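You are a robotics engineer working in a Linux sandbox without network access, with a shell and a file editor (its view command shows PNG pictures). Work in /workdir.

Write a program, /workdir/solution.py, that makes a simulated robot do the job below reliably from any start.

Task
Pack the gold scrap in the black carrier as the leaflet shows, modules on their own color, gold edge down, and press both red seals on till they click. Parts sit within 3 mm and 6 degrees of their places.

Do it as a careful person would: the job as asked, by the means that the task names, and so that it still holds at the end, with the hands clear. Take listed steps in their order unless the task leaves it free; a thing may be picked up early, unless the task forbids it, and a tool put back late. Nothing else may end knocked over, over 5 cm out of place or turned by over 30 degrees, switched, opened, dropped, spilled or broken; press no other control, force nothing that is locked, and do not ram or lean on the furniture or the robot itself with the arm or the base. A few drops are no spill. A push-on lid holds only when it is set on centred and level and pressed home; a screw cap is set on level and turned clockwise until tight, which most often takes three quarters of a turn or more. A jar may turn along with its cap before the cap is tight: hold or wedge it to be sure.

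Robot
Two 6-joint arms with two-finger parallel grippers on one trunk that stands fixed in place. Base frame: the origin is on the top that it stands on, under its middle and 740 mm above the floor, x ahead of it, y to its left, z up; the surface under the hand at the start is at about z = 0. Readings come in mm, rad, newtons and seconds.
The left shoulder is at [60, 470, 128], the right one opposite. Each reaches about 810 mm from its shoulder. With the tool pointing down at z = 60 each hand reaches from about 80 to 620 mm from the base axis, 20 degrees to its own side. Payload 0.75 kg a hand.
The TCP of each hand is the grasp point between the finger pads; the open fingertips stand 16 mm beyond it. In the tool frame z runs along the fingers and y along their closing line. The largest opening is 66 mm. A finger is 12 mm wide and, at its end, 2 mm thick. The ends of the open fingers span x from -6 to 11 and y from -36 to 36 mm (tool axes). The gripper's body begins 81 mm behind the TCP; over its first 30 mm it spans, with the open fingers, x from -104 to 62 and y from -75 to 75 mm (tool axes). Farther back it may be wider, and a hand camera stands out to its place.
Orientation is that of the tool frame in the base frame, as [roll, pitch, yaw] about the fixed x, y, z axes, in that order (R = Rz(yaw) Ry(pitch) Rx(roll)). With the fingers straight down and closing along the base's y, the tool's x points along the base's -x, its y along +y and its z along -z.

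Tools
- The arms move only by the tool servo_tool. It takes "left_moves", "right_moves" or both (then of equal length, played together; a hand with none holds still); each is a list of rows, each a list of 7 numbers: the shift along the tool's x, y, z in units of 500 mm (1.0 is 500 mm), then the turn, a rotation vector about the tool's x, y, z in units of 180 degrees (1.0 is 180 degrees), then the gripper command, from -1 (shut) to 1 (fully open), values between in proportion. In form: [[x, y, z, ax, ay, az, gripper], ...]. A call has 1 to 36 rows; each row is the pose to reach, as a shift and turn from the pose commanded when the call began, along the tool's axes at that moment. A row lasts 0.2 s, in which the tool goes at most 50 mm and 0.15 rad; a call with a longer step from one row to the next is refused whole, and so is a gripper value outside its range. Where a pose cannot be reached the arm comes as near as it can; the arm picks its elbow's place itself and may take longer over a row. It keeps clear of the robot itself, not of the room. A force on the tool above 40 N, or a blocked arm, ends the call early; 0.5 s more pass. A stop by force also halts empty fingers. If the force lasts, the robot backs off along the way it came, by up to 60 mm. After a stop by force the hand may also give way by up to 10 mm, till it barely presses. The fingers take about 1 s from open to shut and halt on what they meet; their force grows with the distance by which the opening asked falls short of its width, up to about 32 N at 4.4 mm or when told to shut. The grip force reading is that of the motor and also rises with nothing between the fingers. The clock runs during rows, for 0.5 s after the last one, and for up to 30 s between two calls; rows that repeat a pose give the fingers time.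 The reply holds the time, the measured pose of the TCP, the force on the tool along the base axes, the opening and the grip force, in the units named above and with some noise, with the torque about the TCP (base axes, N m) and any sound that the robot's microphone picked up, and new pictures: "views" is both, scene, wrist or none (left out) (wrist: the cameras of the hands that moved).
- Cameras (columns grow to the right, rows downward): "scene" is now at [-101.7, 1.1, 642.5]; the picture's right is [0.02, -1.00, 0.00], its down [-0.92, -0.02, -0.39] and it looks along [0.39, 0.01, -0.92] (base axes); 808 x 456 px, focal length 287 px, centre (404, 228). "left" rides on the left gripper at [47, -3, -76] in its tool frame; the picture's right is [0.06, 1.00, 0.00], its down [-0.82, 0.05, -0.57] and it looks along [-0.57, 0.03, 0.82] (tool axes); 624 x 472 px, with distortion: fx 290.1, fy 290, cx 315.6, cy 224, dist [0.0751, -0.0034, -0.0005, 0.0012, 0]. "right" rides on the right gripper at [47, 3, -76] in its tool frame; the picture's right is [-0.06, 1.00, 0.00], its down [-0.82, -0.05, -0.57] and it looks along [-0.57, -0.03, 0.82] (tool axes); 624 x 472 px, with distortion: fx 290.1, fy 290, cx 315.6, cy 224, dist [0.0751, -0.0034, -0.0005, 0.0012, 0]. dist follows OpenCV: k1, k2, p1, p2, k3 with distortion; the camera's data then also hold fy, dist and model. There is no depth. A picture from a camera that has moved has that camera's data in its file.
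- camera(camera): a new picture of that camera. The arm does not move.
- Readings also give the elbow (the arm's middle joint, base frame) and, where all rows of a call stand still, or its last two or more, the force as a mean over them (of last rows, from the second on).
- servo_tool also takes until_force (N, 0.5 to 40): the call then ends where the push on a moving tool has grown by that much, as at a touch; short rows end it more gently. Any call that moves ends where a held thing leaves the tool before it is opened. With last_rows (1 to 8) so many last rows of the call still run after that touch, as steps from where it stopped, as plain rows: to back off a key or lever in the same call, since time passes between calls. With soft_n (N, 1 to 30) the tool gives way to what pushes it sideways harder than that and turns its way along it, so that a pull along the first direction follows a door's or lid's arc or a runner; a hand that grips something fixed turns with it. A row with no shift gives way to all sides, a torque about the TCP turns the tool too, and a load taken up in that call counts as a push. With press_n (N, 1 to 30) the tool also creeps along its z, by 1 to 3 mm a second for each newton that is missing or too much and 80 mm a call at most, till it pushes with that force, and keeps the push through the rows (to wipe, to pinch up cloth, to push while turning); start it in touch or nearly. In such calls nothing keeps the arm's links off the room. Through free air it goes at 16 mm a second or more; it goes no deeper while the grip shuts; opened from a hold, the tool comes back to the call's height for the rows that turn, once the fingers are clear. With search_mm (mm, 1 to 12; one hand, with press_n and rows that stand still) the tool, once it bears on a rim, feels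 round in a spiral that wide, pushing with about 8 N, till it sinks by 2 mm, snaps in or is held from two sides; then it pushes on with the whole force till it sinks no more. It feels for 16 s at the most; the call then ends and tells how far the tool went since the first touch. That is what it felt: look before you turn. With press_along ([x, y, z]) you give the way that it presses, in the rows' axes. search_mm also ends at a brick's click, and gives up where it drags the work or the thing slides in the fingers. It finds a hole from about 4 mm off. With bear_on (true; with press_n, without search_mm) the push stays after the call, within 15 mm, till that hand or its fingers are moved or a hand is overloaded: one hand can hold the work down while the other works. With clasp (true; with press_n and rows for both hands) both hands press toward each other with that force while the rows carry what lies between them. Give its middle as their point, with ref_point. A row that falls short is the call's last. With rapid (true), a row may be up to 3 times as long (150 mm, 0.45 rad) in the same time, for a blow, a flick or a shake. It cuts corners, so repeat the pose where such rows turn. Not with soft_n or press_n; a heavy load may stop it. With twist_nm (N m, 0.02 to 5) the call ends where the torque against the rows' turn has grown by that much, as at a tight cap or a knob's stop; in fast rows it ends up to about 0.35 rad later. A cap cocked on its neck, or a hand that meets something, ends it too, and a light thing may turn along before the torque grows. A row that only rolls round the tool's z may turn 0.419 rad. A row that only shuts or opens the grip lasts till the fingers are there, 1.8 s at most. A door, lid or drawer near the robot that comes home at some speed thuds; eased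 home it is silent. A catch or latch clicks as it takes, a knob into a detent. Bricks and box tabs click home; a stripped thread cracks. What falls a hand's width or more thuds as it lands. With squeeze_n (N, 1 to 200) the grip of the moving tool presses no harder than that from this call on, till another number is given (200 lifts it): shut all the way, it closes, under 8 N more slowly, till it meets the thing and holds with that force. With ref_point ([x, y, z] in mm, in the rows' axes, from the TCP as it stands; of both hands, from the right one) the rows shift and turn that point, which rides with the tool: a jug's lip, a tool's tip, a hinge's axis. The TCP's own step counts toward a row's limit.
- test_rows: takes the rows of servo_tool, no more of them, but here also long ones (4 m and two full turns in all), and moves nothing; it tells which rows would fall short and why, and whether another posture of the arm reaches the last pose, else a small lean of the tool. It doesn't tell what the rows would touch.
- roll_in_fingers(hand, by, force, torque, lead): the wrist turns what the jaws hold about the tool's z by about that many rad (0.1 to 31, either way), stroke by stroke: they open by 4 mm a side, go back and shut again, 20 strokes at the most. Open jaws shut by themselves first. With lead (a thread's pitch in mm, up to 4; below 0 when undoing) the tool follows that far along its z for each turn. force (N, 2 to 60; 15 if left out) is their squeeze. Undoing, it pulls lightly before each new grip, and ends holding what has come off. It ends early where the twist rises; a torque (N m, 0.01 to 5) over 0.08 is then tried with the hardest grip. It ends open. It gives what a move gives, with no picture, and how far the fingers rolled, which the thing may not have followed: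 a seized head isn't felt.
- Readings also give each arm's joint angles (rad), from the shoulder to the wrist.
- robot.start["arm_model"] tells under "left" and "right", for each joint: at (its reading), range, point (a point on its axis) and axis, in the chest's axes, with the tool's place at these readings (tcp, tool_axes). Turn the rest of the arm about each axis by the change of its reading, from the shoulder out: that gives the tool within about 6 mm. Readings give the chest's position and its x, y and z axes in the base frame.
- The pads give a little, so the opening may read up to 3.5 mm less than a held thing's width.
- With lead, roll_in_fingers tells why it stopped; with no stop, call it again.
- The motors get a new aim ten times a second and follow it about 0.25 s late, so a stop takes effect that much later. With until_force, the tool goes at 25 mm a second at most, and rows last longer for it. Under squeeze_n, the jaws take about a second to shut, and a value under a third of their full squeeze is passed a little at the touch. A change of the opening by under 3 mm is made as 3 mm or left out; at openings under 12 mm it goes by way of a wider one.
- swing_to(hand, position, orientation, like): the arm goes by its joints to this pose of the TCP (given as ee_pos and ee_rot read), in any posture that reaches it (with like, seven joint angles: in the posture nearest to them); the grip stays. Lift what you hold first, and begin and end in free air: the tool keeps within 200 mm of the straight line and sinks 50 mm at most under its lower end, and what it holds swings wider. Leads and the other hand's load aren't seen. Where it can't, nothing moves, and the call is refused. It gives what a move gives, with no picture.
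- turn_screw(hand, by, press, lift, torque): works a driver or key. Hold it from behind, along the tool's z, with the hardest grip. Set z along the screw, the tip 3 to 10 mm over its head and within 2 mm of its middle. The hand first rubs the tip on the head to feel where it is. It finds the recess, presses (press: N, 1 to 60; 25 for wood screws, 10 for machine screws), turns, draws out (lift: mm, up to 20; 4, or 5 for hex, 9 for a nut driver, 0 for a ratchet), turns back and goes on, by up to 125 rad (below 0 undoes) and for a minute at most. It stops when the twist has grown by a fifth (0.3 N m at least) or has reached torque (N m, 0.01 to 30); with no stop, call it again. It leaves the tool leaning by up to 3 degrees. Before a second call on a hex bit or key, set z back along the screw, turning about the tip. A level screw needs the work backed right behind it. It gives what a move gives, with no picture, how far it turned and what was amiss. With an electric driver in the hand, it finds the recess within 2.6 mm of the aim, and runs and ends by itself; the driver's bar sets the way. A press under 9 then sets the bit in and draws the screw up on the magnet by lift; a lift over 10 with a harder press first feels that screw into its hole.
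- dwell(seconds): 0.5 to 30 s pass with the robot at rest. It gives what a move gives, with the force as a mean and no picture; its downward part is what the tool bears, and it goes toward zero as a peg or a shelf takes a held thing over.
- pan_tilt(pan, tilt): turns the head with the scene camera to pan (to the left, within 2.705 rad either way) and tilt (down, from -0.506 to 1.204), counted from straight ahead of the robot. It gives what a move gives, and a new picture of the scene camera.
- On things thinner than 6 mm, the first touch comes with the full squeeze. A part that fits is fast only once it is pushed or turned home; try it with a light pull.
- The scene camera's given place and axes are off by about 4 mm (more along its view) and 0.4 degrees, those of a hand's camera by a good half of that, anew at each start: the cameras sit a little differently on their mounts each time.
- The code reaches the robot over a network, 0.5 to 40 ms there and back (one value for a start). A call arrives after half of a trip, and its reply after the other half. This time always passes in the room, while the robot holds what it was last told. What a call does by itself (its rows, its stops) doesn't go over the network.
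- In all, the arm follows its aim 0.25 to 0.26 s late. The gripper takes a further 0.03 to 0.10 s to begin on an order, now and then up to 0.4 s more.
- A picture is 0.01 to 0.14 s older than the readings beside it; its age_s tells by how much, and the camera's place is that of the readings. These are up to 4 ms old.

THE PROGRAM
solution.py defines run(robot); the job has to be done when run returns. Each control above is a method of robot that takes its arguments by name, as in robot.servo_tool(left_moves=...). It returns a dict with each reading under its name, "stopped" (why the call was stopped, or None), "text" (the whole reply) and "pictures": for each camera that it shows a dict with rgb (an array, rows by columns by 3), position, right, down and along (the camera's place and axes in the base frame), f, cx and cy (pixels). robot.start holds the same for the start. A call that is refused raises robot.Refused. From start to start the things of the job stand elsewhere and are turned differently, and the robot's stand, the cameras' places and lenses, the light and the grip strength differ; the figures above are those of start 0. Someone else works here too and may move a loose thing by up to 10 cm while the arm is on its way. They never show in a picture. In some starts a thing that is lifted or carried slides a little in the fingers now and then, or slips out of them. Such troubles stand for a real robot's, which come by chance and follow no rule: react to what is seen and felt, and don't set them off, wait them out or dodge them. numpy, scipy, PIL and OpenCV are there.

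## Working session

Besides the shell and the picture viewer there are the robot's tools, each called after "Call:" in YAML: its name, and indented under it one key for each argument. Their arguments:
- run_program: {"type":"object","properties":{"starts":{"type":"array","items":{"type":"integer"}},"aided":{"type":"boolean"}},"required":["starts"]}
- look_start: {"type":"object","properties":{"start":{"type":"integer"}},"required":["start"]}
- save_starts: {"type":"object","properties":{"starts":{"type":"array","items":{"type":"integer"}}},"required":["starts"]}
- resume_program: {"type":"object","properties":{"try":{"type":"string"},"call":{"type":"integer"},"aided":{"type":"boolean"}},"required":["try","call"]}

Start 0 reads:
time: 0.0
left_ee_pos: [287.2, 3.0, 206.2]
left_ee_rot: [3.121, -0.011, 3.133]
left_force: [0.2, 1.1, -0.1]
left_moment: [-0.01, -0.01, 0.01]
left_width: 66.1
left_grasp_force: 0.1
left_joint angles: [1.117, 0.686, 0.0, 0.604, 0.002, 1.876, 1.108]
left_elbow: [163.1, 258.0, 322.9]
right_ee_pos: [315.7, -448.3, 268.7]
right_ee_rot: [-3.138, -0.016, -3.14]
right_force: [-0.3, 0.0, 0.1]
right_moment: [-0.04, 0.01, -0.01]
right_width: 66.1
right_grasp_force: 0.1
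right_joint angles: [0.086, -0.321, 0.0, 1.768, -0.002, 1.71, 0.084]
right_elbow: [21.9, -473.0, 432.0]
chest position: [0.1, 0.0, 127.9]
chest axes: [[1.0, 0.0, 0.0], [0.0, 1.0, 0.0], [0.0, 0.0, 1.0]]
head pan, tilt: [0.017, 1.175]
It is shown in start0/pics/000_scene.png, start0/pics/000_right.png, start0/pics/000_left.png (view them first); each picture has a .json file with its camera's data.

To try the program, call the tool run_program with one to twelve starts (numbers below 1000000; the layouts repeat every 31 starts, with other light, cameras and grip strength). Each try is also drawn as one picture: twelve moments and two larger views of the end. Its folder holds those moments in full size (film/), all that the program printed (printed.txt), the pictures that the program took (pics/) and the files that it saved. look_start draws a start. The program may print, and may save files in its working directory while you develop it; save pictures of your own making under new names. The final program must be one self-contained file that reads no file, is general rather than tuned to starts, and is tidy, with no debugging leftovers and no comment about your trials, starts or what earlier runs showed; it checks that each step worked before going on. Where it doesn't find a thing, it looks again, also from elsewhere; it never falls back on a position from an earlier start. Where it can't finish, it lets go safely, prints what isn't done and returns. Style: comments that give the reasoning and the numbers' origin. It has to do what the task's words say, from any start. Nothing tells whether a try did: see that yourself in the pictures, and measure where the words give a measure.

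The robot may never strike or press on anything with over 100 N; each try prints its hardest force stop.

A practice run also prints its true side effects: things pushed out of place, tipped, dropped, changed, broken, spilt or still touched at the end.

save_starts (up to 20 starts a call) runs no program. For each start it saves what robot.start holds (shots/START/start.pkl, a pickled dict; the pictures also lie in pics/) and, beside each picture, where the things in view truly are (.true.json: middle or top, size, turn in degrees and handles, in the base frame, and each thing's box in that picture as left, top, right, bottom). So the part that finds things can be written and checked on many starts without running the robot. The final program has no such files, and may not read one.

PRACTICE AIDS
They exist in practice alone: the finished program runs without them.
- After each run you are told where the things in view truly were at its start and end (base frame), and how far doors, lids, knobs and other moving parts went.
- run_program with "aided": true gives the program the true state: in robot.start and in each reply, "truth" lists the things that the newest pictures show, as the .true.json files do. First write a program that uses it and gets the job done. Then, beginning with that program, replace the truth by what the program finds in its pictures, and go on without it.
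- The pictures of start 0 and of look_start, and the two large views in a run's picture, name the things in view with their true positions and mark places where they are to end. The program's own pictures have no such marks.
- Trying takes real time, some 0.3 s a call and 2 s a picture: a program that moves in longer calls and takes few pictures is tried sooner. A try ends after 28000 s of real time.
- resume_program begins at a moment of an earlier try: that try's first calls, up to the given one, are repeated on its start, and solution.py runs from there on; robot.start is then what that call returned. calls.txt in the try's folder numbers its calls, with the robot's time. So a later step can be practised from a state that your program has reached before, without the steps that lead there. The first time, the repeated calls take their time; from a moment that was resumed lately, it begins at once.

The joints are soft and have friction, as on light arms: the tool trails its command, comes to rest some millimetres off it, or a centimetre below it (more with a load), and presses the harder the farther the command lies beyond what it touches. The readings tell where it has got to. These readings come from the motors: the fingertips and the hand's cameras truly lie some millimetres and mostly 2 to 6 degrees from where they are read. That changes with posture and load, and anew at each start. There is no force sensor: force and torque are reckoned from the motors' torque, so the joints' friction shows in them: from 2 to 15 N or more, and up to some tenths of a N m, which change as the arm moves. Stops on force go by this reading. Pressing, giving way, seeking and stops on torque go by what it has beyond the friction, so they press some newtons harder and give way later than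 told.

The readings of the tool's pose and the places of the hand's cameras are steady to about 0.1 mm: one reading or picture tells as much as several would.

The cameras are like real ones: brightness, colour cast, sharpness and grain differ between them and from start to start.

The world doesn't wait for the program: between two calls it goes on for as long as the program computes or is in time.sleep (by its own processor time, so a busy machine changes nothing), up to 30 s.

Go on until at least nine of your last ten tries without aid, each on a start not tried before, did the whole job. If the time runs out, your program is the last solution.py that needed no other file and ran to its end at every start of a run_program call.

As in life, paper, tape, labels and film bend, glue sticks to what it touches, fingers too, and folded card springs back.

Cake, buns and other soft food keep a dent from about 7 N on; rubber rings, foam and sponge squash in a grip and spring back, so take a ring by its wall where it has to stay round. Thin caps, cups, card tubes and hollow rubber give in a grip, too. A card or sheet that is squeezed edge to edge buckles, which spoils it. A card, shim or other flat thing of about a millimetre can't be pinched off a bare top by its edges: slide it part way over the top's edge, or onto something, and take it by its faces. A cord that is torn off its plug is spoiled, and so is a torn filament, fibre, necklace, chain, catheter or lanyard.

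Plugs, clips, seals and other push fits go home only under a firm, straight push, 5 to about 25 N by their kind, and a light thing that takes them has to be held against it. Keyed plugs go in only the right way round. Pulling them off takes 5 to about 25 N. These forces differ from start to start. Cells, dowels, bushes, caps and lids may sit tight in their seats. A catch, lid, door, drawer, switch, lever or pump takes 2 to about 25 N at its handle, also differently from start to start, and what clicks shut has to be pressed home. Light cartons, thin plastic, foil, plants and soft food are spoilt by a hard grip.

```bash
cd /workdir; ls -laR . | head -50; cat start0/pics/*.json
```

```text
.:
total 16
drwxr-xr-x  4 agent agent 4096 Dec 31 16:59 .
drwxr-xr-x 22 root  root  4096 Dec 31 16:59 ..
drwxr-xr-x  2 agent agent 4096 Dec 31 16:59 pics
drwxr-xr-x  3 agent agent 4096 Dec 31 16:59 start0

./pics:
total 8
drwxr-xr-x 2 agent agent 4096 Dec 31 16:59 .
drwxr-xr-x 4 agent agent 4096 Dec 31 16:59 ..

./start0:
total 12
drwxr-xr-x 3 agent agent 4096 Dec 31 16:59 .
drwxr-xr-x 4 agent agent 4096 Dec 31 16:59 ..
drwxr-xr-x 2 agent agent 4096 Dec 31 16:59 pics

./start0/pics:
total 1240
drwxr-xr-x 2 agent agent   4096 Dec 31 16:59 .
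drwxr-xr-x 3 agent agent   4096 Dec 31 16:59 ..
-rw-r--r-- 1 agent agent    270 Jan  1  1970 000_left.json
-rw-r--r-- 1 agent agent 393218 Jan  1  1970 000_left.png
-rw-r--r-- 1 agent agent    275 Jan  1  1970 000_right.json
-rw-r--r-- 1 agent agent 325626 Jan  1  1970 000_right.png
-rw-r--r-- 1 agent agent    193 Jan  1  1970 000_scene.json
-rw-r--r-- 1 agent agent 522544 Jan  1  1970 000_scene.png
{"position": [241.4, -0.5, 281.8], "right": [-0.0521, 0.9985, 0.0213], "down": [0.8242, 0.031, 0.5656], "along": [0.564, 0.047, -0.8245], "f": 290.1, "cx": 315.6, "cy": 224.0, "fy": 290.0, "dist": [0.0751, -0.0034, -0.0005, 0.0012, 0], "model": "radial", "age_s": 0.132}{"position": [270.3, -446.2, 345.3], "right": [0.0566, 0.9984, -0.0051], "down": [0.8268, -0.044, 0.5608], "along": [0.5597, -0.036, -0.8279], "f": 290.1, "cx": 315.6, "cy": 224.0, "fy": 290.0, "dist": [0.0751, -0.0034, -0.0005, 0.0012, 0], "model": "radial", "age_s": 0.114}{"position": [-101.7, 1.1, 642.5], "right": [0.018, -0.9998, 0.0], "down": [-0.9222, -0.0166, -0.3864], "along": [0.3863, 0.0069, -0.9223], "f": 286.8, "cx": 404.0, "cy": 228.0, "age_s": 0.117}
```

View /workdir/start0/pics/000_scene.png

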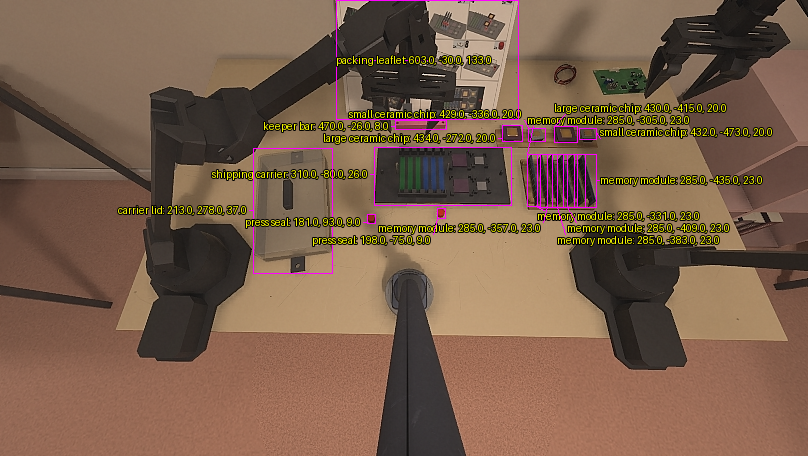

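View /workdir/start0/pics/000_right.png

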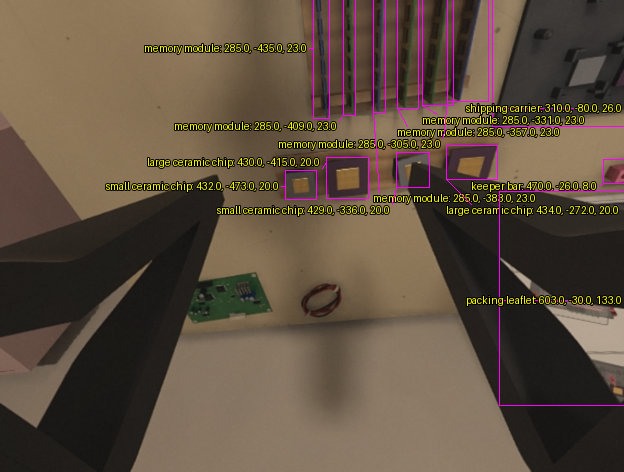

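View /workdir/start0/pics/000_left.png

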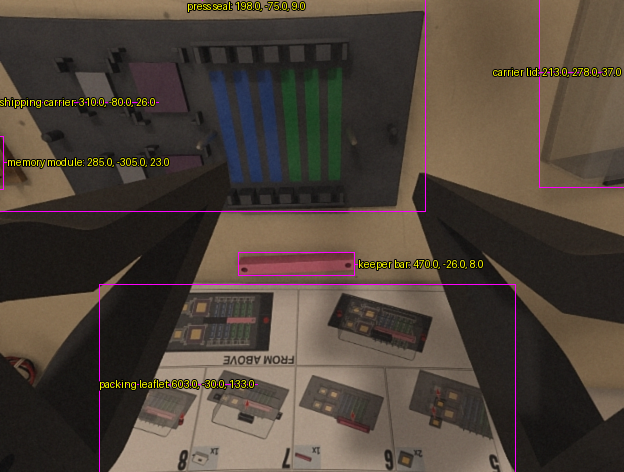

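Call:
save_starts:
  starts: [0,1,2,3,4,5,6,7,8,9,10,11,12,13,14,15]

```text
shots/0: start.pkl, pics/000_scene.true.json, pics/000_right.true.json, pics/000_left.true.json
shots/1: start.pkl, pics/000_scene.true.json, pics/000_right.true.json, pics/000_left.true.json
shots/2: start.pkl, pics/000_scene.true.json, pics/000_right.true.json, pics/000_left.true.json
shots/3: start.pkl, pics/000_scene.true.json, pics/000_right.true.json, pics/000_left.true.json
shots/4: start.pkl, pics/000_scene.true.json, pics/000_right.true.json, pics/000_left.true.json
shots/5: start.pkl, pics/000_scene.true.json, pics/000_right.true.json, pics/000_left.true.json
shots/6: start.pkl, pics/000_scene.true.json, pics/000_right.true.json, pics/000_left.true.json
shots/7: start.pkl, pics/000_scene.true.json, pics/000_right.true.json, pics/000_left.true.json
shots/8: start.pkl, pics/000_scene.true.json, pics/000_right.true.json, pics/000_left.true.json
shots/9: start.pkl, pics/000_scene.true.json, pics/000_right.true.json, pics/000_left.true.json
shots/10: start.pkl, pics/000_scene.true.json, pics/000_right.true.json, pics/000_left.true.json
shots/11: start.pkl, pics/000_scene.true.json, pics/000_right.true.json, pics/000_left.true.json
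shots/12: start.pkl, pics/000_scene.true.json, pics/000_right.true.json, pics/000_left.true.json
shots/13: start.pkl, pics/000_scene.true.json, pics/000_right.true.json, pics/000_left.true.json
shots/14: start.pkl, pics/000_scene.true.json, pics/000_right.true.json, pics/000_left.true.json
shots/15: start.pkl, pics/000_scene.true.json, pics/000_right.true.json, pics/000_left.true.json
```

```bash
cd /workdir; nproc; free -g; python3 -c "
import cv2,scipy,numpy,sys;print(cv2.__version__,scipy.__version__,numpy.__version__,sys.version)"; pip list 2>/dev/null
```

```text
2
               total        used        free      shared  buff/cache   available
Mem:               3           0           3           0           0           3
Swap:              0           0           0
4.12.0 1.16.1 2.3.5 3.13.15 (main, Aug  5 2026, 12:25:43) [GCC 15.3.0]
```

```bash
cd /workdir; ls shots/0 shots/0/pics; cat shots/0/pics/000_scene.true.json; echo; python3 -c "
import pickle
d=pickle.load(open('shots/0/start.pkl','rb'))
for k,v in d.items():
    if k=='pictures':
        for c,p in v.items(): print(c,{a:(b if a!='rgb' else b.shape) for a,b in p.items()})
    else: print(k,v)
"
```

```text
shots/0:
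pics
start.pkl

shots/0/pics:
000_left.json
000_left.png
000_left.true.json
000_right.json
000_right.png
000_right.true.json
000_scene.json
000_scene.png
000_scene.true.json
{"time_s": 0.0, "things": [{"name": "shipping carrier", "centre": [310.0, -80.0, 26.0], "size": [336.0, 168.0, 52.0], "yaw": -90.0, "tilt": 0, "foot_top_z": [0.0, 52.0], "box": [374, 147, 511, 205]}, {"name": "memory module", "centre": [285.0, -331.0, 23.0], "size": [4.0, 133.0, 30.0], "yaw": -90.0, "tilt": 0, "foot_top_z": [8.0, 38.0], "box": [537, 154, 552, 207]}, {"name": "memory module", "centre": [285.0, -409.0, 23.0], "size": [4.0, 133.0, 30.0], "yaw": -90.0, "tilt": 0, "foot_top_z": [8.0, 38.0], "box": [567, 154, 585, 207]}, {"name": "memory module", "centre": [285.0, -357.0, 23.0], "size": [4.0, 133.0, 30.0], "yaw": -90.0, "tilt": 0, "foot_top_z": [8.0, 38.0], "box": [547, 154, 563, 207]}, {"name": "memory module", "centre": [285.0, -435.0, 23.0], "size": [4.0, 133.0, 30.0], "yaw": -90.0, "tilt": 0, "foot_top_z": [8.0, 38.0], "box": [577, 154, 596, 207]}, {"name": "memory module", "centre": [285.0, -305.0, 23.0], "size": [4.0, 133.0, 30.0], "yaw": -90.0, "tilt": 0, "foot_top_z": [8.0, 38.0], "box": [527, 154, 540, 206]}, {"name": "memory module", "centre": [285.0, -383.0, 23.0], "size": [4.0, 133.0, 30.0], "yaw": -90.0, "tilt": 0, "foot_top_z": [8.0, 38.0], "box": [557, 154, 574, 207]}, {"name": "large ceramic chip", "centre": [434.0, -272.0, 20.0], "size": [49.0, 49.0, 8.0], "yaw": -92.0, "tilt": 0, "foot_top_z": [16.0, 24.0], "box": [502, 125, 522, 141]}, {"name": "large ceramic chip", "centre": [430.0, -415.0, 20.0], "size": [49.0, 49.0, 8.0], "yaw": -90.0, "tilt": 0, "foot_top_z": [16.0, 24.0], "box": [554, 126, 577, 142]}, {"name": "small ceramic chip", "centre": [429.0, -336.0, 20.0], "size":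 [35.0, 35.0, 8.0], "yaw": -79.0, "tilt": 0, "foot_top_z": [16.0, 24.0], "box": [528, 128, 545, 141]}, {"name": "small ceramic chip", "centre": [432.0, -473.0, 20.0], "size": [35.0, 35.0, 8.0], "yaw": -91.0, "tilt": 0, "foot_top_z": [16.0, 24.0], "box": [579, 128, 596, 139]}, {"name": "keeper bar", "centre": [470.0, -26.0, 8.0], "size": [140.0, 16.0, 16.0], "yaw": -88.0, "tilt": 0, "foot_top_z": [0.0, 16.0], "box": [395, 120, 446, 129]}, {"name": "carrier lid", "centre": [213.0, 278.0, 37.0], "size": [332.0, 158.0, 74.0], "yaw": -171.0, "tilt": 0, "foot_top_z": [0.0, 74.0], "box": [253, 148, 332, 273]}, {"name": "press seal", "centre": [181.0, 93.0, 9.0], "size": [18.0, 18.0, 17.0], "yaw": -101.0, "tilt": 0, "foot_top_z": [0.0, 17.0], "box": [367, 214, 375, 223]}, {"name": "press seal", "centre": [198.0, -75.0, 9.0], "size": [18.0, 18.0, 17.0], "yaw": 100.0, "tilt": 0, "foot_top_z": [0.0, 17.0], "box": [437, 208, 445, 218]}, {"name": "packing leaflet", "centre": [603.0, -30.0, 133.0], "size": [420.0, 193.0, 265.0], "yaw": -92.0, "tilt": 0, "foot_top_z": [0.0, 265.0], "box": [336, 0, 518, 119]}]}
stopped None
text time: 0.0
left_ee_pos: [287.2, 3.0, 206.2]
left_ee_rot: [3.121, -0.011, 3.133]
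left_force: [0.2, 1.1, -0.1]
left_moment: [-0.01, -0.01, 0.01]
left_width: 66.1
left_grasp_force: 0.1
left_joint angles: [1.117, 0.686, 0.0, 0.604, 0.002, 1.876, 1.108]
left_elbow: [163.1, 258.0, 322.9]
right_ee_pos: [315.7, -448.3, 268.7]
right_ee_rot: [-3.138, -0.016, -3.14]
right_force: [-0.3, 0.0, 0.1]
right_moment: [-0.04, 0.01, -0.01]
right_width: 66.1
right_grasp_force: 0.1
right_joint angles: [0.086, -0.321, 0.0, 1.768, -0.002, 1.71, 0.084]
right_elbow: [21.9, -473.0, 432.0]
chest position: [0.1, 0.0, 127.9]
chest axes: [[1.0, 0.0, 0.0], [0.0, 1.0, 0.0], [0.0, 0.0, 1.0]]
head pan, tilt: [0.017, 1.175]
time 0.0
left_ee_pos [287.2, 3.0, 206.2]
left_ee_rot [3.121, -0.011, 3.133]
left_force [0.2, 1.1, -0.1]
left_moment [-0.01, -0.01, 0.01]
left_width 66.1
left_grasp_force 0.1
left_joint angles [1.117, 0.686, 0.0, 0.604, 0.002, 1.876, 1.108]
left_elbow [163.1, 258.0, 322.9]
right_ee_pos [315.7, -448.3, 268.7]
right_ee_rot [-3.138, -0.016, -3.14]
right_force [-0.3, 0.0, 0.1]
right_moment [-0.04, 0.01, -0.01]
right_width 66.1
right_grasp_force 0.1
right_joint angles [0.086, -0.321, 0.0, 1.768, -0.002, 1.71, 0.084]
right_elbow [21.9, -473.0, 432.0]
chest position [0.1, 0.0, 127.9]
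chest axes [[1.0, 0.0, 0.0], [0.0, 1.0, 0.0], [0.0, 0.0, 1.0]]
head pan, tilt [0.017, 1.175]
scene {'position': array([-101.7,    1.1,  642.5]), 'right': array([ 0.018 , -0.9998,  0.    ]), 'down': array([-0.9222, -0.0166, -0.3864]), 'along': array([ 0.3863,  0.0069, -0.9223]), 'f': 286.8, 'cx': 404.0, 'cy': 228.0, 'age_s': 0.117, 'rgb': (456, 808, 3)}
right {'position': array([ 270.3, -446.2,  345.3]), 'right': array([ 0.0566,  0.9984, -0.0051]), 'down': array([ 0.8268, -0.044 ,  0.5608]), 'along': array([ 0.5597, -0.036 , -0.8279]), 'f': 290.1, 'cx': 315.6, 'cy': 224.0, 'fy': 290.0, 'dist': array([ 0.0751, -0.0034, -0.0005,  0.0012,  0.    ]), 'model': 'radial', 'age_s': 0.114, 'rgb': (472, 624, 3)}
left {'position': array([241.4,  -0.5, 281.8]), 'right': array([-0.0521,  0.9985,  0.0213]), 'down': array([0.8242, 0.031 , 0.5656]), 'along': array([ 0.564 ,  0.047 , -0.8245]), 'f': 290.1, 'cx': 315.6, 'cy': 224.0, 'fy': 290.0, 'dist': array([ 0.0751, -0.0034, -0.0005,  0.0012,  0.    ]), 'model': 'radial', 'age_s': 0.132, 'rgb': (472, 624, 3)}
arm_model {'left': {'at': [1.11771, 0.68574, 0.0, 0.60423, 0.00105, 1.8764, 1.10811], 'range': [[-3.05433, 3.05433], [-1.81514, 1.22173], [0.0, 0.0], [0.03491, 3.10669], [-3.05433, 3.05433], [-1.8326, 2.19911], [-3.05433, 3.05433]], 'point': [[60.0, 470.0, -48.0], [60.0, 470.0, 0.0], [60.0, 470.0, 0.0], [163.4, 257.8, 194.5], [247.5, 85.0, 249.9], [289.6, -1.4, 277.6], [288.3, 0.9, 172.9]], 'axis': [[0.0, 0.0, -1.0], [0.8991, 0.4378, 0.0], [0.0, 0.0, 0.0], [0.8991, 0.4378, 0.0], [-0.4207, 0.8638, -0.2771], [0.8992, 0.4375, -0.001], [0.0117, -0.0218, 0.9997]], 'slides': [False, False, False, False, False, False, False], 'tcp': [287.3, 3.0, 78.0], 'tool_axes': [[-0.9999, 0.0089, 0.0111], [0.0091, 0.9997, 0.0217], [-0.0109, 0.0218, -0.9997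]]}, 'right': {'at': [0.08552, -0.32027, 0.0, 1.76819, -0.0014, 1.71042, 0.08308], 'range': [[-3.05433, 3.05433], [-1.81514, 1.22173], [0.0, 0.0], [0.03491, 3.10669], [-3.05433, 3.05433], [-1.8326, 2.19911], [-3.05433, 3.05433]], 'point': [[60.0, -470.0, -48.0], [60.0, -470.0, 0.0], [60.0, -470.0, 0.0], [22.2, -473.2, 303.5], [220.0, -456.3, 328.0], [318.9, -447.8, 340.3], [317.1, -448.1, 235.6]], 'axis': [[0.0, 0.0, 1.0], [-0.0855, 0.9963, 0.0], [0.0, 0.0, 0.0], [-0.0855, 0.9963, 0.0], [0.9888, 0.0848, 0.1225], [-0.0853, 0.9964, -0.0014], [-0.0167, -0.0028, -0.9999]], 'slides': [False, False, False, False, False, False, False], 'tcp': [315.6, -448.4, 140.6], 'tool_axes': [[-0.9999, -0.0015, 0.0159], [-0.0016, 1.0, -0.0028], [-0.0159, -0.0028, -0.9999]]}}
```

Call:
save_starts:
  starts: [16,17,18,19,20,21,22,23,24,25,26,27,28,29,30]

```text
shots/16: start.pkl, pics/000_scene.true.json, pics/000_right.true.json, pics/000_left.true.json
shots/17: start.pkl, pics/000_scene.true.json, pics/000_right.true.json, pics/000_left.true.json
shots/18: start.pkl, pics/000_scene.true.json, pics/000_right.true.json, pics/000_left.true.json
shots/19: start.pkl, pics/000_scene.true.json, pics/000_right.true.json, pics/000_left.true.json
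shots/20: start.pkl, pics/000_scene.true.json, pics/000_right.true.json, pics/000_left.true.json
shots/21: start.pkl, pics/000_scene.true.json, pics/000_right.true.json, pics/000_left.true.json
shots/22: start.pkl, pics/000_scene.true.json, pics/000_right.true.json, pics/000_left.true.json
shots/23: start.pkl, pics/000_scene.true.json, pics/000_right.true.json, pics/000_left.true.json
shots/24: start.pkl, pics/000_scene.true.json, pics/000_right.true.json, pics/000_left.true.json
shots/25: start.pkl, pics/000_scene.true.json, pics/000_right.true.json, pics/000_left.true.json
shots/26: start.pkl, pics/000_scene.true.json, pics/000_right.true.json, pics/000_left.true.json
shots/27: start.pkl, pics/000_scene.true.json, pics/000_right.true.json, pics/000_left.true.json
shots/28: start.pkl, pics/000_scene.true.json, pics/000_right.true.json, pics/000_left.true.json
shots/29: start.pkl, pics/000_scene.true.json, pics/000_right.true.json, pics/000_left.true.json
shots/30: start.pkl, pics/000_scene.true.json, pics/000_right.true.json, pics/000_left.true.json
```

```bash
cd /workdir; python3 -c "
import json,glob
for s in range(31):
    th={}
    L=[]
    for c in ['scene','left','right']:
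        for t in json.load(open(f'shots/{s}/pics/000_{c}.true.json'))['things']:
            k=(t['name'],tuple(t['centre']))
            if k not in th: th[k]=t
    print('---',s)
    by={}
    for (n,c),t in th.items(): by.setdefault(n,[]).append(t)
    for n,ts in by.items():
        print('  ',n,ts[0]['size'],' '.join(f\"({t['centre'][0]:.0f},{t['centre'][1]:.0f},{t['centre'][2]:.0f}|{t['yaw']:.0f})\" for t in sorted(ts,key=lambda t:t['centre'][1])))
" > layouts.txt; head -120 layouts.txt
```

```text
--- 0
   shipping carrier [336.0, 168.0, 52.0] (310,-80,26|-90)
   memory module [4.0, 133.0, 30.0] (285,-435,23|-90) (285,-409,23|-90) (285,-383,23|-90) (285,-357,23|-90) (285,-331,23|-90) (285,-305,23|-90)
   large ceramic chip [49.0, 49.0, 8.0] (430,-415,20|-90) (434,-272,20|-92)
   small ceramic chip [35.0, 35.0, 8.0] (432,-473,20|-91) (429,-336,20|-79)
   keeper bar [140.0, 16.0, 16.0] (470,-26,8|-88)
   carrier lid [332.0, 158.0, 74.0] (213,278,37|-171)
   press seal [18.0, 18.0, 17.0] (198,-75,9|100) (181,93,9|-101)
   packing leaflet [420.0, 193.0, 265.0] (603,-30,133|-92)
--- 1
   shipping carrier [336.0, 168.0, 52.0] (165,169,26|171)
   memory module [4.0, 133.0, 30.0] (235,-185,23|-90) (235,-159,23|-90) (235,-133,23|-90) (235,-107,23|-90) (235,-81,23|-90) (235,-55,23|-90)
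   large ceramic chip [49.0, 49.0, 8.0] (380,-165,20|-90) (382,-27,20|-90)
   small ceramic chip [35.0, 35.0, 8.0] (384,-228,20|-82) (378,-100,20|-86)
   keeper bar [140.0, 16.0, 16.0] (383,200,8|-90)
   carrier lid [332.0, 158.0, 74.0] (384,552,37|-26)
   press seal [18.0, 18.0, 17.0] (275,8,9|-83) (379,84,9|77)
   packing leaflet [420.0, 193.0, 265.0] (569,170,133|-90)
--- 2
   shipping carrier [336.0, 168.0, 52.0] (293,-64,26|-88)
   memory module [4.0, 133.0, 30.0] (285,-435,23|-90) (285,-409,23|-90) (285,-383,23|-90) (285,-357,23|-90) (285,-331,23|-90) (285,-305,23|-90)
   large ceramic chip [49.0, 49.0, 8.0] (430,-415,20|-90) (435,-265,20|-94)
   small ceramic chip [35.0, 35.0, 8.0] (426,-474,20|-85) (418,-343,20|-94)
   keeper bar [140.0, 16.0, 16.0] (466,64,8|-69)
   carrier lid [332.0, 158.0, 74.0] (401,325,37|136)
   press seal [18.0, 18.0, 17.0] (410,-163,9|-84) (439,-107,9|-34)
   packing leaflet [420.0, 193.0, 265.0] (619,-80,133|-90)
--- 3
   shipping carrier [336.0, 168.0, 52.0] (284,-33,26|-97)
   memory module [4.0, 133.0, 30.0] (285,-385,23|-90) (285,-359,23|-90) (285,-333,23|-90) (285,-307,23|-90) (285,-281,23|-90) (285,-255,23|-90)
   large ceramic chip [49.0, 49.0, 8.0] (430,-365,20|-90) (430,-220,20|-90)
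   small ceramic chip [35.0, 35.0, 8.0] (430,-430,20|-90) (433,-291,20|-90)
   keeper bar [140.0, 16.0, 16.0] (426,82,8|-87)
   carrier lid [332.0, 158.0, 74.0] (419,274,37|-1)
   press seal [18.0, 18.0, 17.0] (436,-55,9|45) (474,131,9|68)
   packing leaflet [420.0, 193.0, 265.0] (614,-87,133|-93)
--- 4
   shipping carrier [336.0, 168.0, 52.0] (204,29,26|-89)
   memory module [4.0, 133.0, 30.0] (185,-335,23|-90) (185,-309,23|-90) (185,-283,23|-90) (185,-257,23|-90) (185,-231,23|-90) (185,-205,23|-90)
   large ceramic chip [49.0, 49.0, 8.0] (330,-315,20|-90) (330,-170,20|-90)
   small ceramic chip [35.0, 35.0, 8.0] (331,-378,20|-78) (335,-245,20|-107)
   keeper bar [140.0, 16.0, 16.0] (357,54,8|-75)
   carrier lid [332.0, 158.0, 74.0] (381,409,37|90)
   press seal [18.0, 18.0, 17.0] (275,-316,9|166) (53,-140,9|151)
   packing leaflet [420.0, 193.0, 265.0] (502,-41,133|-88)
--- 5
   shipping carrier [336.0, 168.0, 52.0] (182,106,26|-85)
   memory module [4.0, 133.0, 30.0] (285,-235,23|-90) (285,-209,23|-90) (285,-183,23|-90) (285,-157,23|-90) (285,-131,23|-90) (285,-105,23|-90)
   large ceramic chip [49.0, 49.0, 8.0] (431,-213,20|-86) (430,-70,20|-90)
   small ceramic chip [35.0, 35.0, 8.0] (425,-278,20|-79) (425,-149,20|-84)
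   keeper bar [140.0, 16.0, 16.0] (417,198,8|-65)
   carrier lid [332.0, 158.0, 74.0] (412,425,37|-1)
   press seal [18.0, 18.0, 17.0] (485,8,9|-45) (452,67,9|-155)
   packing leaflet [420.0, 193.0, 265.0] (613,101,133|-89)
--- 6
   shipping carrier [336.0, 168.0, 52.0] (183,189,26|-15)
   memory module [4.0, 133.0, 30.0] (235,-185,23|-90) (235,-159,23|-90) (235,-133,23|-90) (235,-107,23|-90) (235,-81,23|-90) (235,-55,23|-90)
   large ceramic chip [49.0, 49.0, 8.0] (380,-165,20|-90) (380,-18,20|-96)
   small ceramic chip [35.0, 35.0, 8.0] (380,-230,20|-90) (371,-99,20|-86)
   keeper bar [140.0, 16.0, 16.0] (404,274,8|-97)
   carrier lid [332.0, 158.0, 74.0] (298,570,37|97)
   press seal [18.0, 18.0, 17.0] (551,-114,9|-55) (393,164,9|89)
   packing leaflet [420.0, 193.0, 265.0] (569,170,133|-90)
--- 7
   shipping carrier [336.0, 168.0, 52.0] (232,19,26|98)
   memory module [4.0, 133.0, 30.0] (285,-335,23|-90) (285,-309,23|-90) (285,-283,23|-90) (285,-257,23|-90) (285,-231,23|-90) (285,-205,23|-90)
   large ceramic chip [49.0, 49.0, 8.0] (430,-314,20|-87) (430,-170,20|-90)
   small ceramic chip [35.0, 35.0, 8.0] (425,-385,20|-95) (432,-227,17|-96)
   keeper bar [140.0, 16.0, 16.0] (417,117,8|77)
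   carrier lid [332.0, 158.0, 74.0] (328,314,37|-174)
   press seal [18.0, 18.0, 17.0] (368,-91,9|87) (372,-7,9|89)
   packing leaflet [420.0, 193.0, 265.0] (619,20,133|-90)
--- 8
   shipping carrier [336.0, 168.0, 52.0] (197,30,26|-102)
   memory module [4.0, 133.0, 30.0] (285,-335,23|-90) (285,-309,23|-90) (285,-283,23|-90) (285,-257,23|-90) (285,-231,23|-90) (285,-205,23|-90)
   large ceramic chip [49.0, 49.0, 8.0] (425,-312,20|-92) (435,-172,20|-94)
   small ceramic chip [35.0, 35.0, 8.0] (436,-383,20|-78) (430,-245,20|-90)
   keeper bar [140.0, 16.0, 16.0] (379,119,8|-76)
   carrier lid [332.0, 158.0, 74.0] (330,382,37|-169)
   press seal [18.0, 18.0, 17.0] (633,-241,9|-82) (451,4,9|-109)
   packing leaflet [420.0, 193.0, 265.0] (619,20,133|-90)
--- 9
   shipping carrier [336.0, 168.0, 52.0] (299,-55,26|-93)
   memory module [4.0, 133.0, 30.0] (285,-435,23|-90) (285,-409,23|-90) (285,-383,23|-90) (285,-357,23|-90) (285,-331,23|-90) (285,-305,23|-90)
   large ceramic chip [49.0, 49.0, 8.0] (431,-417,20|-87) (427,-270,20|-92)
   small ceramic chip [35.0, 35.0, 8.0] (430,-480,20|-90) (427,-350,20|-90)
   keeper bar [140.0, 16.0, 16.0] (429,34,8|90)
   carrier lid [332.0, 158.0, 74.0] (259,339,37|87)
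   press seal [18.0, 18.0, 17.0] (527,-319,9|-13) (436,-189,9|-29)
   packing leaflet [420.0, 193.0, 265.0] (588,-44,133|-84)
--- 10
   shipping carrier [336.0, 168.0, 52.0] (290,16,26|-92)
   memory module [4.0, 133.0, 30.0] (285,-335,23|-90) (285,-309,23|-90) (285,-283,23|-90) (285,-257,23|-90) (285,-231,23|-90) (285,-205,23|-90)
   large ceramic chip [49.0, 49.0, 8.0] (429,-320,20|-83) (429,-173,20|-96)
   small ceramic chip [35.0, 35.0, 8.0] (430,-380,20|-90) (430,-245,20|-90)
   keeper bar [140.0, 16.0, 16.0] (456,108,8|-88)
   carrier lid [332.0, 158.0, 74.0] (348,428,37|23)
   press seal [18.0, 18.0, 17.0] (584,-292,9|-10) (479,-18,9|-62)
   packing leaflet [420.0, 193.0, 265.0] (610,-23,133|-91)
--- 11
   shipping carrier [336.0, 168.0, 52.0] (278,-66,26|-96)
   memory module [4.0, 133.0, 30.0] (285,-435,23|-90) (285,-409,23|-90) (285,-383,23|-90) (285,-357,23|-90) (285,-331,23|-90) (285,-305,23|-90)
   large ceramic chip [49.0, 49.0, 8.0] (430,-415,20|-90) (430,-270,20|-90)
   small ceramic chip [35.0, 35.0, 8.0] (423,-475,20|-100) (430,-345,20|-90)
   keeper bar [140.0, 16.0, 16.0] (412,-42,8|98)
   carrier lid [332.0, 158.0, 74.0] (305,256,37|17)
   press seal [18.0, 18.0, 17.0] (345,-274,9|-71) (498,-212,9|29)
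   hank of wire [94.0, 60.0, 14.0] (671,-469,6|-43)
--- 12
   shipping carrier [336.0, 168.0, 52.0] (236,-30,26|76)
   memory module [4.0, 133.0, 30.0] (285,-385,23|-90) (285,-359,23|-90) (285,-333,23|-90) (285,-307,23|-90) (285,-281,23|-90) (285,-255,23|-90)
   large ceramic chip [49.0, 49.0, 8.0] (427,-356,20|-87) (426,-223,20|-92)
   small ceramic chip [35.0, 35.0, 8.0] (432,-418,20|-91) (430,-295,20|-90)
   keeper bar [140.0, 16.0, 16.0] (454,143,8|109)
   carrier lid [332.0, 158.0, 74.0] (311,350,37|-96)
   press seal [18.0, 18.0, 17.0] (591,-315,9|127) (476,-15,9|79)
   packing leaflet [420.0, 193.0, 265.0] (612,-35,133|-91)
--- 13
   shipping carrier [336.0, 168.0, 52.0] (211,-60,26|-89)
   memory module [4.0, 133.0, 30.0] (285,-435,23|-90) (285,-409,23|-90) (285,-383,23|-90) (285,-357,23|-90) (285,-331,23|-90) (285,-305,23|-90)
```

```bash
cd /workdir; mkdir -p v; python3 -c "
import pickle,cv2,numpy as np
ims=[]
for s in range(31):
    d=pickle.load(open(f'shots/{s}/start.pkl','rb'))
    p=d.get('pictures',d)['scene'] if 'pictures' in d else d['scene']
    im=p['rgb'][:,:,::-1].copy()
    cv2.putText(im,str(s),(10,440),0,1,(255,255,255),2)
    ims.append(im)
    print(s,im.shape,p['position'],p['f'],d['head pan, tilt'],d['left_ee_pos'],d['right_ee_pos'],d['chest position'])
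ims.append(ims[0]*0)
for k in range(4):
    cv2.imwrite(f'v/m{k}.png',np.vstack([np.hstack(ims[8*k+2*i:8*k+2*i+2]) for i in range(4)]))
"
```

```text
0 (456, 808, 3) [-101.7    1.1  642.5] 286.8 [0.017, 1.175] [287.2, 3.0, 206.2] [315.7, -448.3, 268.7] [0.1, 0.0, 127.9]
1 (456, 808, 3) [-95.2  32.  655.5] 283.3 [0.457, 0.972] [278.8, 218.4, 312.1] [346.4, -54.4, 207.4] [-0.0, -0.1, 128.2]
2 (456, 808, 3) [-94.    5.3 649.5] 329.8 [0.08, 1.063] [287.0, 10.5, 206.4] [308.6, -362.7, 289.9] [0.1, 0.0, 127.9]
3 (456, 808, 3) [-90.8  10.  653.3] 294.8 [0.143, 1.007] [287.0, 7.8, 205.9] [307.9, -283.8, 325.4] [-0.0, 0.1, 128.0]
4 (456, 808, 3) [-94.5   1.6 648.7] 332.8 [0.024, 1.073] [344.2, 74.5, 206.4] [294.1, -196.3, 307.6] [-0.1, 0.0, 127.9]
5 (456, 808, 3) [-92.1   9.8 651.8] 342.0 [0.143, 1.028] [367.2, 199.7, 209.4] [337.7, -97.0, 208.3] [0.0, 0.0, 128.1]
6 (456, 808, 3) [-96.3  11.1 648. ] 311.4 [0.173, 1.086] [267.8, 322.6, 341.9] [287.8, 3.0, 206.8] [0.2, 0.1, 128.0]
7 (456, 808, 3) [-93.    8.3 650.7] 274.7 [0.124, 1.044] [340.2, 91.0, 208.0] [354.0, -220.6, 209.6] [-0.0, 0.1, 128.0]
8 (456, 808, 3) [-92.9  10.9 651.2] 293.9 [0.162, 1.037] [338.4, 99.4, 239.8] [361.6, -207.6, 210.0] [0.1, 0.1, 128.0]
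9 (456, 808, 3) [-86.7  -4.7 657.3] 277.9 [-0.065, 0.949] [286.4, 13.8, 205.8] [285.8, -346.8, 322.4] [-0.1, 0.1, 127.9]
10 (456, 808, 3) [-89.   28.4 661.3] 291.3 [0.38, 0.897] [347.3, 57.1, 206.3] [347.3, -231.2, 255.6] [-0.1, -0.1, 128.0]
11 (456, 808, 3) [-88.8  -6.5 655.1] 365.4 [-0.091, 0.981] [394.7, 471.5, 225.5] [386.6, -421.6, 232.7] [-0.1, 0.1, 128.0]
12 (456, 808, 3) [-101.    12.5  644.1] 324.9 [0.209, 1.147] [287.2, 4.5, 207.1] [351.3, -358.9, 271.5] [-0.0, -0.0, 128.2]
13 (456, 808, 3) [-84.4   0.9 660.2] 375.5 [0.01, 0.911] [396.1, 468.2, 264.9] [298.8, -372.8, 271.1] [0.0, -0.0, 128.0]
14 (456, 808, 3) [-85.1  10.9 660.2] 348.5 [0.145, 0.911] [341.8, 86.3, 206.9] [321.4, -145.7, 257.1] [-0.0, 0.1, 128.0]
15 (456, 808, 3) [-101.8    4.7  642.5] 375.2 [0.08, 1.175] [287.1, -4.4, 207.2] [280.3, -393.4, 288.7] [-0.1, -0.1, 127.7]
16 (456, 808, 3) [-96.3  -1.7 647.1] 345.3 [-0.026, 1.1] [287.4, -2.4, 207.1] [320.6, -466.6, 256.8] [-0.1, 0.0, 127.9]
17 (456, 808, 3) [-99.2   3.8 644.6] 294.4 [0.063, 1.138] [287.5, -11.4, 206.1] [307.0, -384.3, 324.4] [-0.1, 0.1, 128.3]
18 (456, 808, 3) [-93.1  -5.2 650.3] 329.2 [-0.077, 1.051] [287.4, -5.0, 205.7] [293.7, -298.1, 329.9] [0.0, 0.0, 128.1]
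19 (456, 808, 3) [-91.   13.2 653.7] 332.9 [0.188, 1.0] [328.2, 129.8, 208.3] [315.7, -157.3, 208.3] [-0.1, -0.0, 128.2]
20 (456, 808, 3) [-99.9  22.1 647.3] 313.4 [0.353, 1.094] [330.9, 123.0, 207.7] [314.2, -162.1, 263.1] [-0.1, 0.0, 127.9]
21 (456, 808, 3) [-89.7   7.9 654.2] 338.9 [0.112, 0.993] [350.5, 30.7, 207.1] [309.3, -282.4, 329.5] [0.1, -0.1, 128.2]
22 (456, 808, 3) [-92.8  18.9 653.2] 326.1 [0.274, 1.009] [346.3, 66.5, 236.4] [342.5, -239.2, 264.8] [-0.1, -0.1, 128.0]
23 (456, 808, 3) [-99.9  -5.7 644.2] 276.9 [-0.096, 1.147] [395.5, 468.6, 238.3] [382.8, -462.7, 244.1] [-0.0, 0.0, 128.1]
24 (456, 808, 3) [-90.6  14.  654.2] 335.6 [0.199, 0.991] [376.0, 181.6, 208.1] [330.5, -119.7, 207.9] [0.0, 0.1, 128.0]
25 (456, 808, 3) [-91.7 -10.5 652.3] 357.1 [-0.152, 1.021] [396.6, 468.7, 294.2] [272.4, -423.8, 300.7] [-0.2, 0.1, 127.8]
26 (456, 808, 3) [-89.2  19.1 657.1] 318.3 [0.262, 0.953] [345.3, 68.4, 207.7] [311.8, -167.3, 272.3] [-0.0, -0.0, 128.0]
27 (456, 808, 3) [-89.   16.  656.5] 299.6 [0.222, 0.96] [334.8, 110.9, 207.7] [364.0, -203.7, 208.8] [0.1, 0.0, 128.0]
28 (456, 808, 3) [-99.2  -9.6 645.1] 331.4 [-0.157, 1.131] [286.9, 15.4, 206.4] [378.0, -434.5, 252.7] [-0.1, -0.0, 128.1]
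29 (456, 808, 3) [-85.9   2.3 658.2] 350.3 [0.03, 0.937] [335.3, 109.9, 235.9] [305.7, -176.9, 264.5] [0.1, 0.0, 128.0]
30 (456, 808, 3) [-103.5    0.7  641.2] 279.4 [0.01, 1.197] [394.2, 469.3, 201.6] [292.9, -358.8, 338.6] [0.1, -0.1, 127.9]
```

```bash
cd /workdir; sed -n 120,300p layouts.txt | grep -v "memory module" | sed 's/\[.*\]//'
```

```text
   large ceramic chip  (431,-413,20|-95) (430,-270,20|-90)
   small ceramic chip  (430,-482,20|-89) (426,-347,20|-94)
   keeper bar  (394,-127,8|52)
   carrier lid  (312,280,37|1)
   press seal  (579,-326,9|-114) (331,3,9|-110)
--- 14
   shipping carrier  (274,46,26|-88)
   large ceramic chip  (430,-265,20|-90) (423,-119,20|-90)
   small ceramic chip  (430,-330,20|-90) (431,-205,20|-95)
   keeper bar  (422,136,8|-108)
   carrier lid  (296,419,37|-98)
   press seal  (481,-59,9|84) (462,-8,9|154)
   packing leaflet  (627,57,133|-90)
--- 15
   shipping carrier  (265,-73,26|81)
   large ceramic chip  (430,-415,20|-90) (430,-270,20|-90)
   small ceramic chip  (430,-480,20|-90) (430,-345,20|-90)
   keeper bar  (411,-36,8|79)
   carrier lid  (196,276,37|-175)
   press seal  (474,-131,9|68) (477,-35,9|-117)
   packing leaflet  (619,-80,133|-90)
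--- 16
   shipping carrier  (246,-75,26|-111)
   large ceramic chip  (430,-415,20|-90) (432,-266,20|-86)
   small ceramic chip  (430,-480,20|-90) (421,-347,20|-91)
   keeper bar  (440,11,8|-87)
   carrier lid  (285,278,37|154)
   press seal  (504,-353,9|-148) (458,-153,9|129)
   packing leaflet  (616,-79,133|-91)
--- 17
   shipping carrier  (313,-57,26|-93)
   large ceramic chip  (433,-406,20|-84) (423,-280,20|-90)
   small ceramic chip  (438,-483,20|-94) (430,-345,20|-90)
   keeper bar  (450,-14,8|-76)
   carrier lid  (293,283,37|-18)
   press seal  (492,-271,9|-141) (472,-141,9|78)
   packing leaflet  (619,-53,133|-90)
--- 18
   shipping carrier  (278,-67,26|-91)
   large ceramic chip  (430,-415,20|-90) (430,-270,20|-90)
   small ceramic chip  (431,-474,20|-91) (415,-347,19|-90)
   keeper bar  (449,1,8|-76)
   carrier lid  (285,243,37|-4)
   press seal  (515,-393,9|152) (398,-144,9|-24)
   packing leaflet  (622,-105,133|-90)
--- 19
   shipping carrier  (246,79,26|-88)
   large ceramic chip  (377,-269,20|-90) (385,-113,20|-95)
   small ceramic chip  (374,-328,20|-86) (370,-197,20|-87)
   keeper bar  (405,180,8|-90)
   carrier lid  (290,449,37|73)
   press seal  (370,-22,9|-9) (373,45,9|164)
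   packing leaflet  (535,1,133|-92)
--- 20
   shipping carrier  (299,91,26|-88)
   large ceramic chip  (425,-256,20|-91) (430,-120,20|-90)
   small ceramic chip  (424,-333,20|-83) (426,-180,19|-86)
   keeper bar  (453,194,8|-75)
   carrier lid  (345,484,37|-14)
   press seal  (174,-105,9|-14) (472,-46,9|-34)
   packing leaflet  (616,65,133|-91)
--- 21
   shipping carrier  (173,23,26|-79)
   large ceramic chip  (433,-319,20|-95) (430,-170,20|-90)
   small ceramic chip  (445,-384,19|-91) (430,-260,19|-84)
   keeper bar  (372,158,8|-47)
   carrier lid  (333,337,37|177)
   press seal  (490,-103,9|-155) (452,22,9|140)
   packing leaflet  (619,20,133|-90)
--- 22
   shipping carrier  (214,31,26|-111)
   large ceramic chip  (430,-315,20|-90) (431,-180,20|-95)
   small ceramic chip  (423,-382,20|-76) (419,-243,20|-87)
   keeper bar  (463,14,8|-95)
   carrier lid  (433,411,37|-168)
   press seal  (385,-93,9|10) (483,-91,9|179)
   packing leaflet  (619,-32,133|-92)
--- 23
   shipping carrier  (270,-62,26|-94)
   large ceramic chip  (429,-405,20|-93) (431,-263,20|-88)
   small ceramic chip  (442,-477,20|-86) (437,-343,20|-91)
   keeper bar  (459,-54,8|-119)
   carrier lid  (239,273,37|2)
   press seal  (470,-186,9|36) (420,96,9|66)
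   hank of wire  (671,-469,6|-43)
--- 24
   shipping carrier  (251,88,26|-89)
   large ceramic chip  (383,-265,20|-93) (380,-120,20|-90)
   small ceramic chip  (380,-330,20|-90) (380,-195,20|-90)
   keeper bar  (404,146,8|115)
   carrier lid  (323,402,37|-177)
   press seal  (442,-262,9|-87) (447,-187,9|143)
   packing leaflet  (559,88,133|-89)
--- 25
   shipping carrier  (282,-104,26|171)
   large ceramic chip  (431,-420,20|-93) (428,-278,20|-83)
   small ceramic chip  (420,-481,20|-95) (435,-363,17|-86)
   keeper bar  (225,72,8|-5)
   carrier lid  (226,269,37|-179)
   press seal  (504,-270,9|-147) (450,92,9|-78)
--- 26
   shipping carrier  (201,31,26|-92)
   large ceramic chip  (380,-265,20|-90) (378,-127,20|-89)
   small ceramic chip  (380,-330,20|-90) (377,-194,20|-97)
   keeper bar  (385,178,8|115)
   carrier lid  (327,402,37|-9)
   press seal  (485,-175,9|-20) (341,28,9|41)
   packing leaflet  (569,70,133|-90)
--- 27
   shipping carrier  (292,64,26|-84)
   large ceramic chip  (431,-309,20|-86) (435,-178,20|-86)
   small ceramic chip  (428,-375,20|-90) (439,-242,20|-83)
   keeper bar  (433,-22,8|78)
   carrier lid  (358,390,37|172)
   press seal  (551,-344,9|-173) (496,25,9|120)
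   packing leaflet  (624,8,133|-90)
--- 28
   shipping carrier  (305,-38,26|-89)
   large ceramic chip  (429,-357,20|-96) (434,-226,20|-96)
   small ceramic chip  (430,-430,20|-90) (430,-295,20|-90)
   keeper bar  (440,72,8|82)
   carrier lid  (325,278,37|-13)
   press seal  (447,-140,9|-31) (492,69,9|1)
   packing leaflet  (619,-30,133|-90)
--- 29
   shipping carrier  (284,30,26|-90)
   large ceramic chip  (430,-315,20|-90) (428,-164,20|-95)
   small ceramic chip  (433,-377,20|-95) (424,-249,20|-78)
   keeper bar  (429,-3,8|-102)
   carrier lid  (374,400,37|175)
   press seal  (523,-247,9|20) (295,-170,9|-158)
   packing leaflet  (587,31,133|-87)
--- 30
   shipping carrier  (236,-42,26|-86)
   large ceramic chip  (383,-360,20|-84) (380,-220,20|-90)
   small ceramic chip  (377,-432,20|-84) (371,-299,20|-87)
   keeper bar  (392,119,8|84)
   carrier lid  (131,268,37|-179)
   press seal  (474,-360,9|-132) (380,5,9|114)
```

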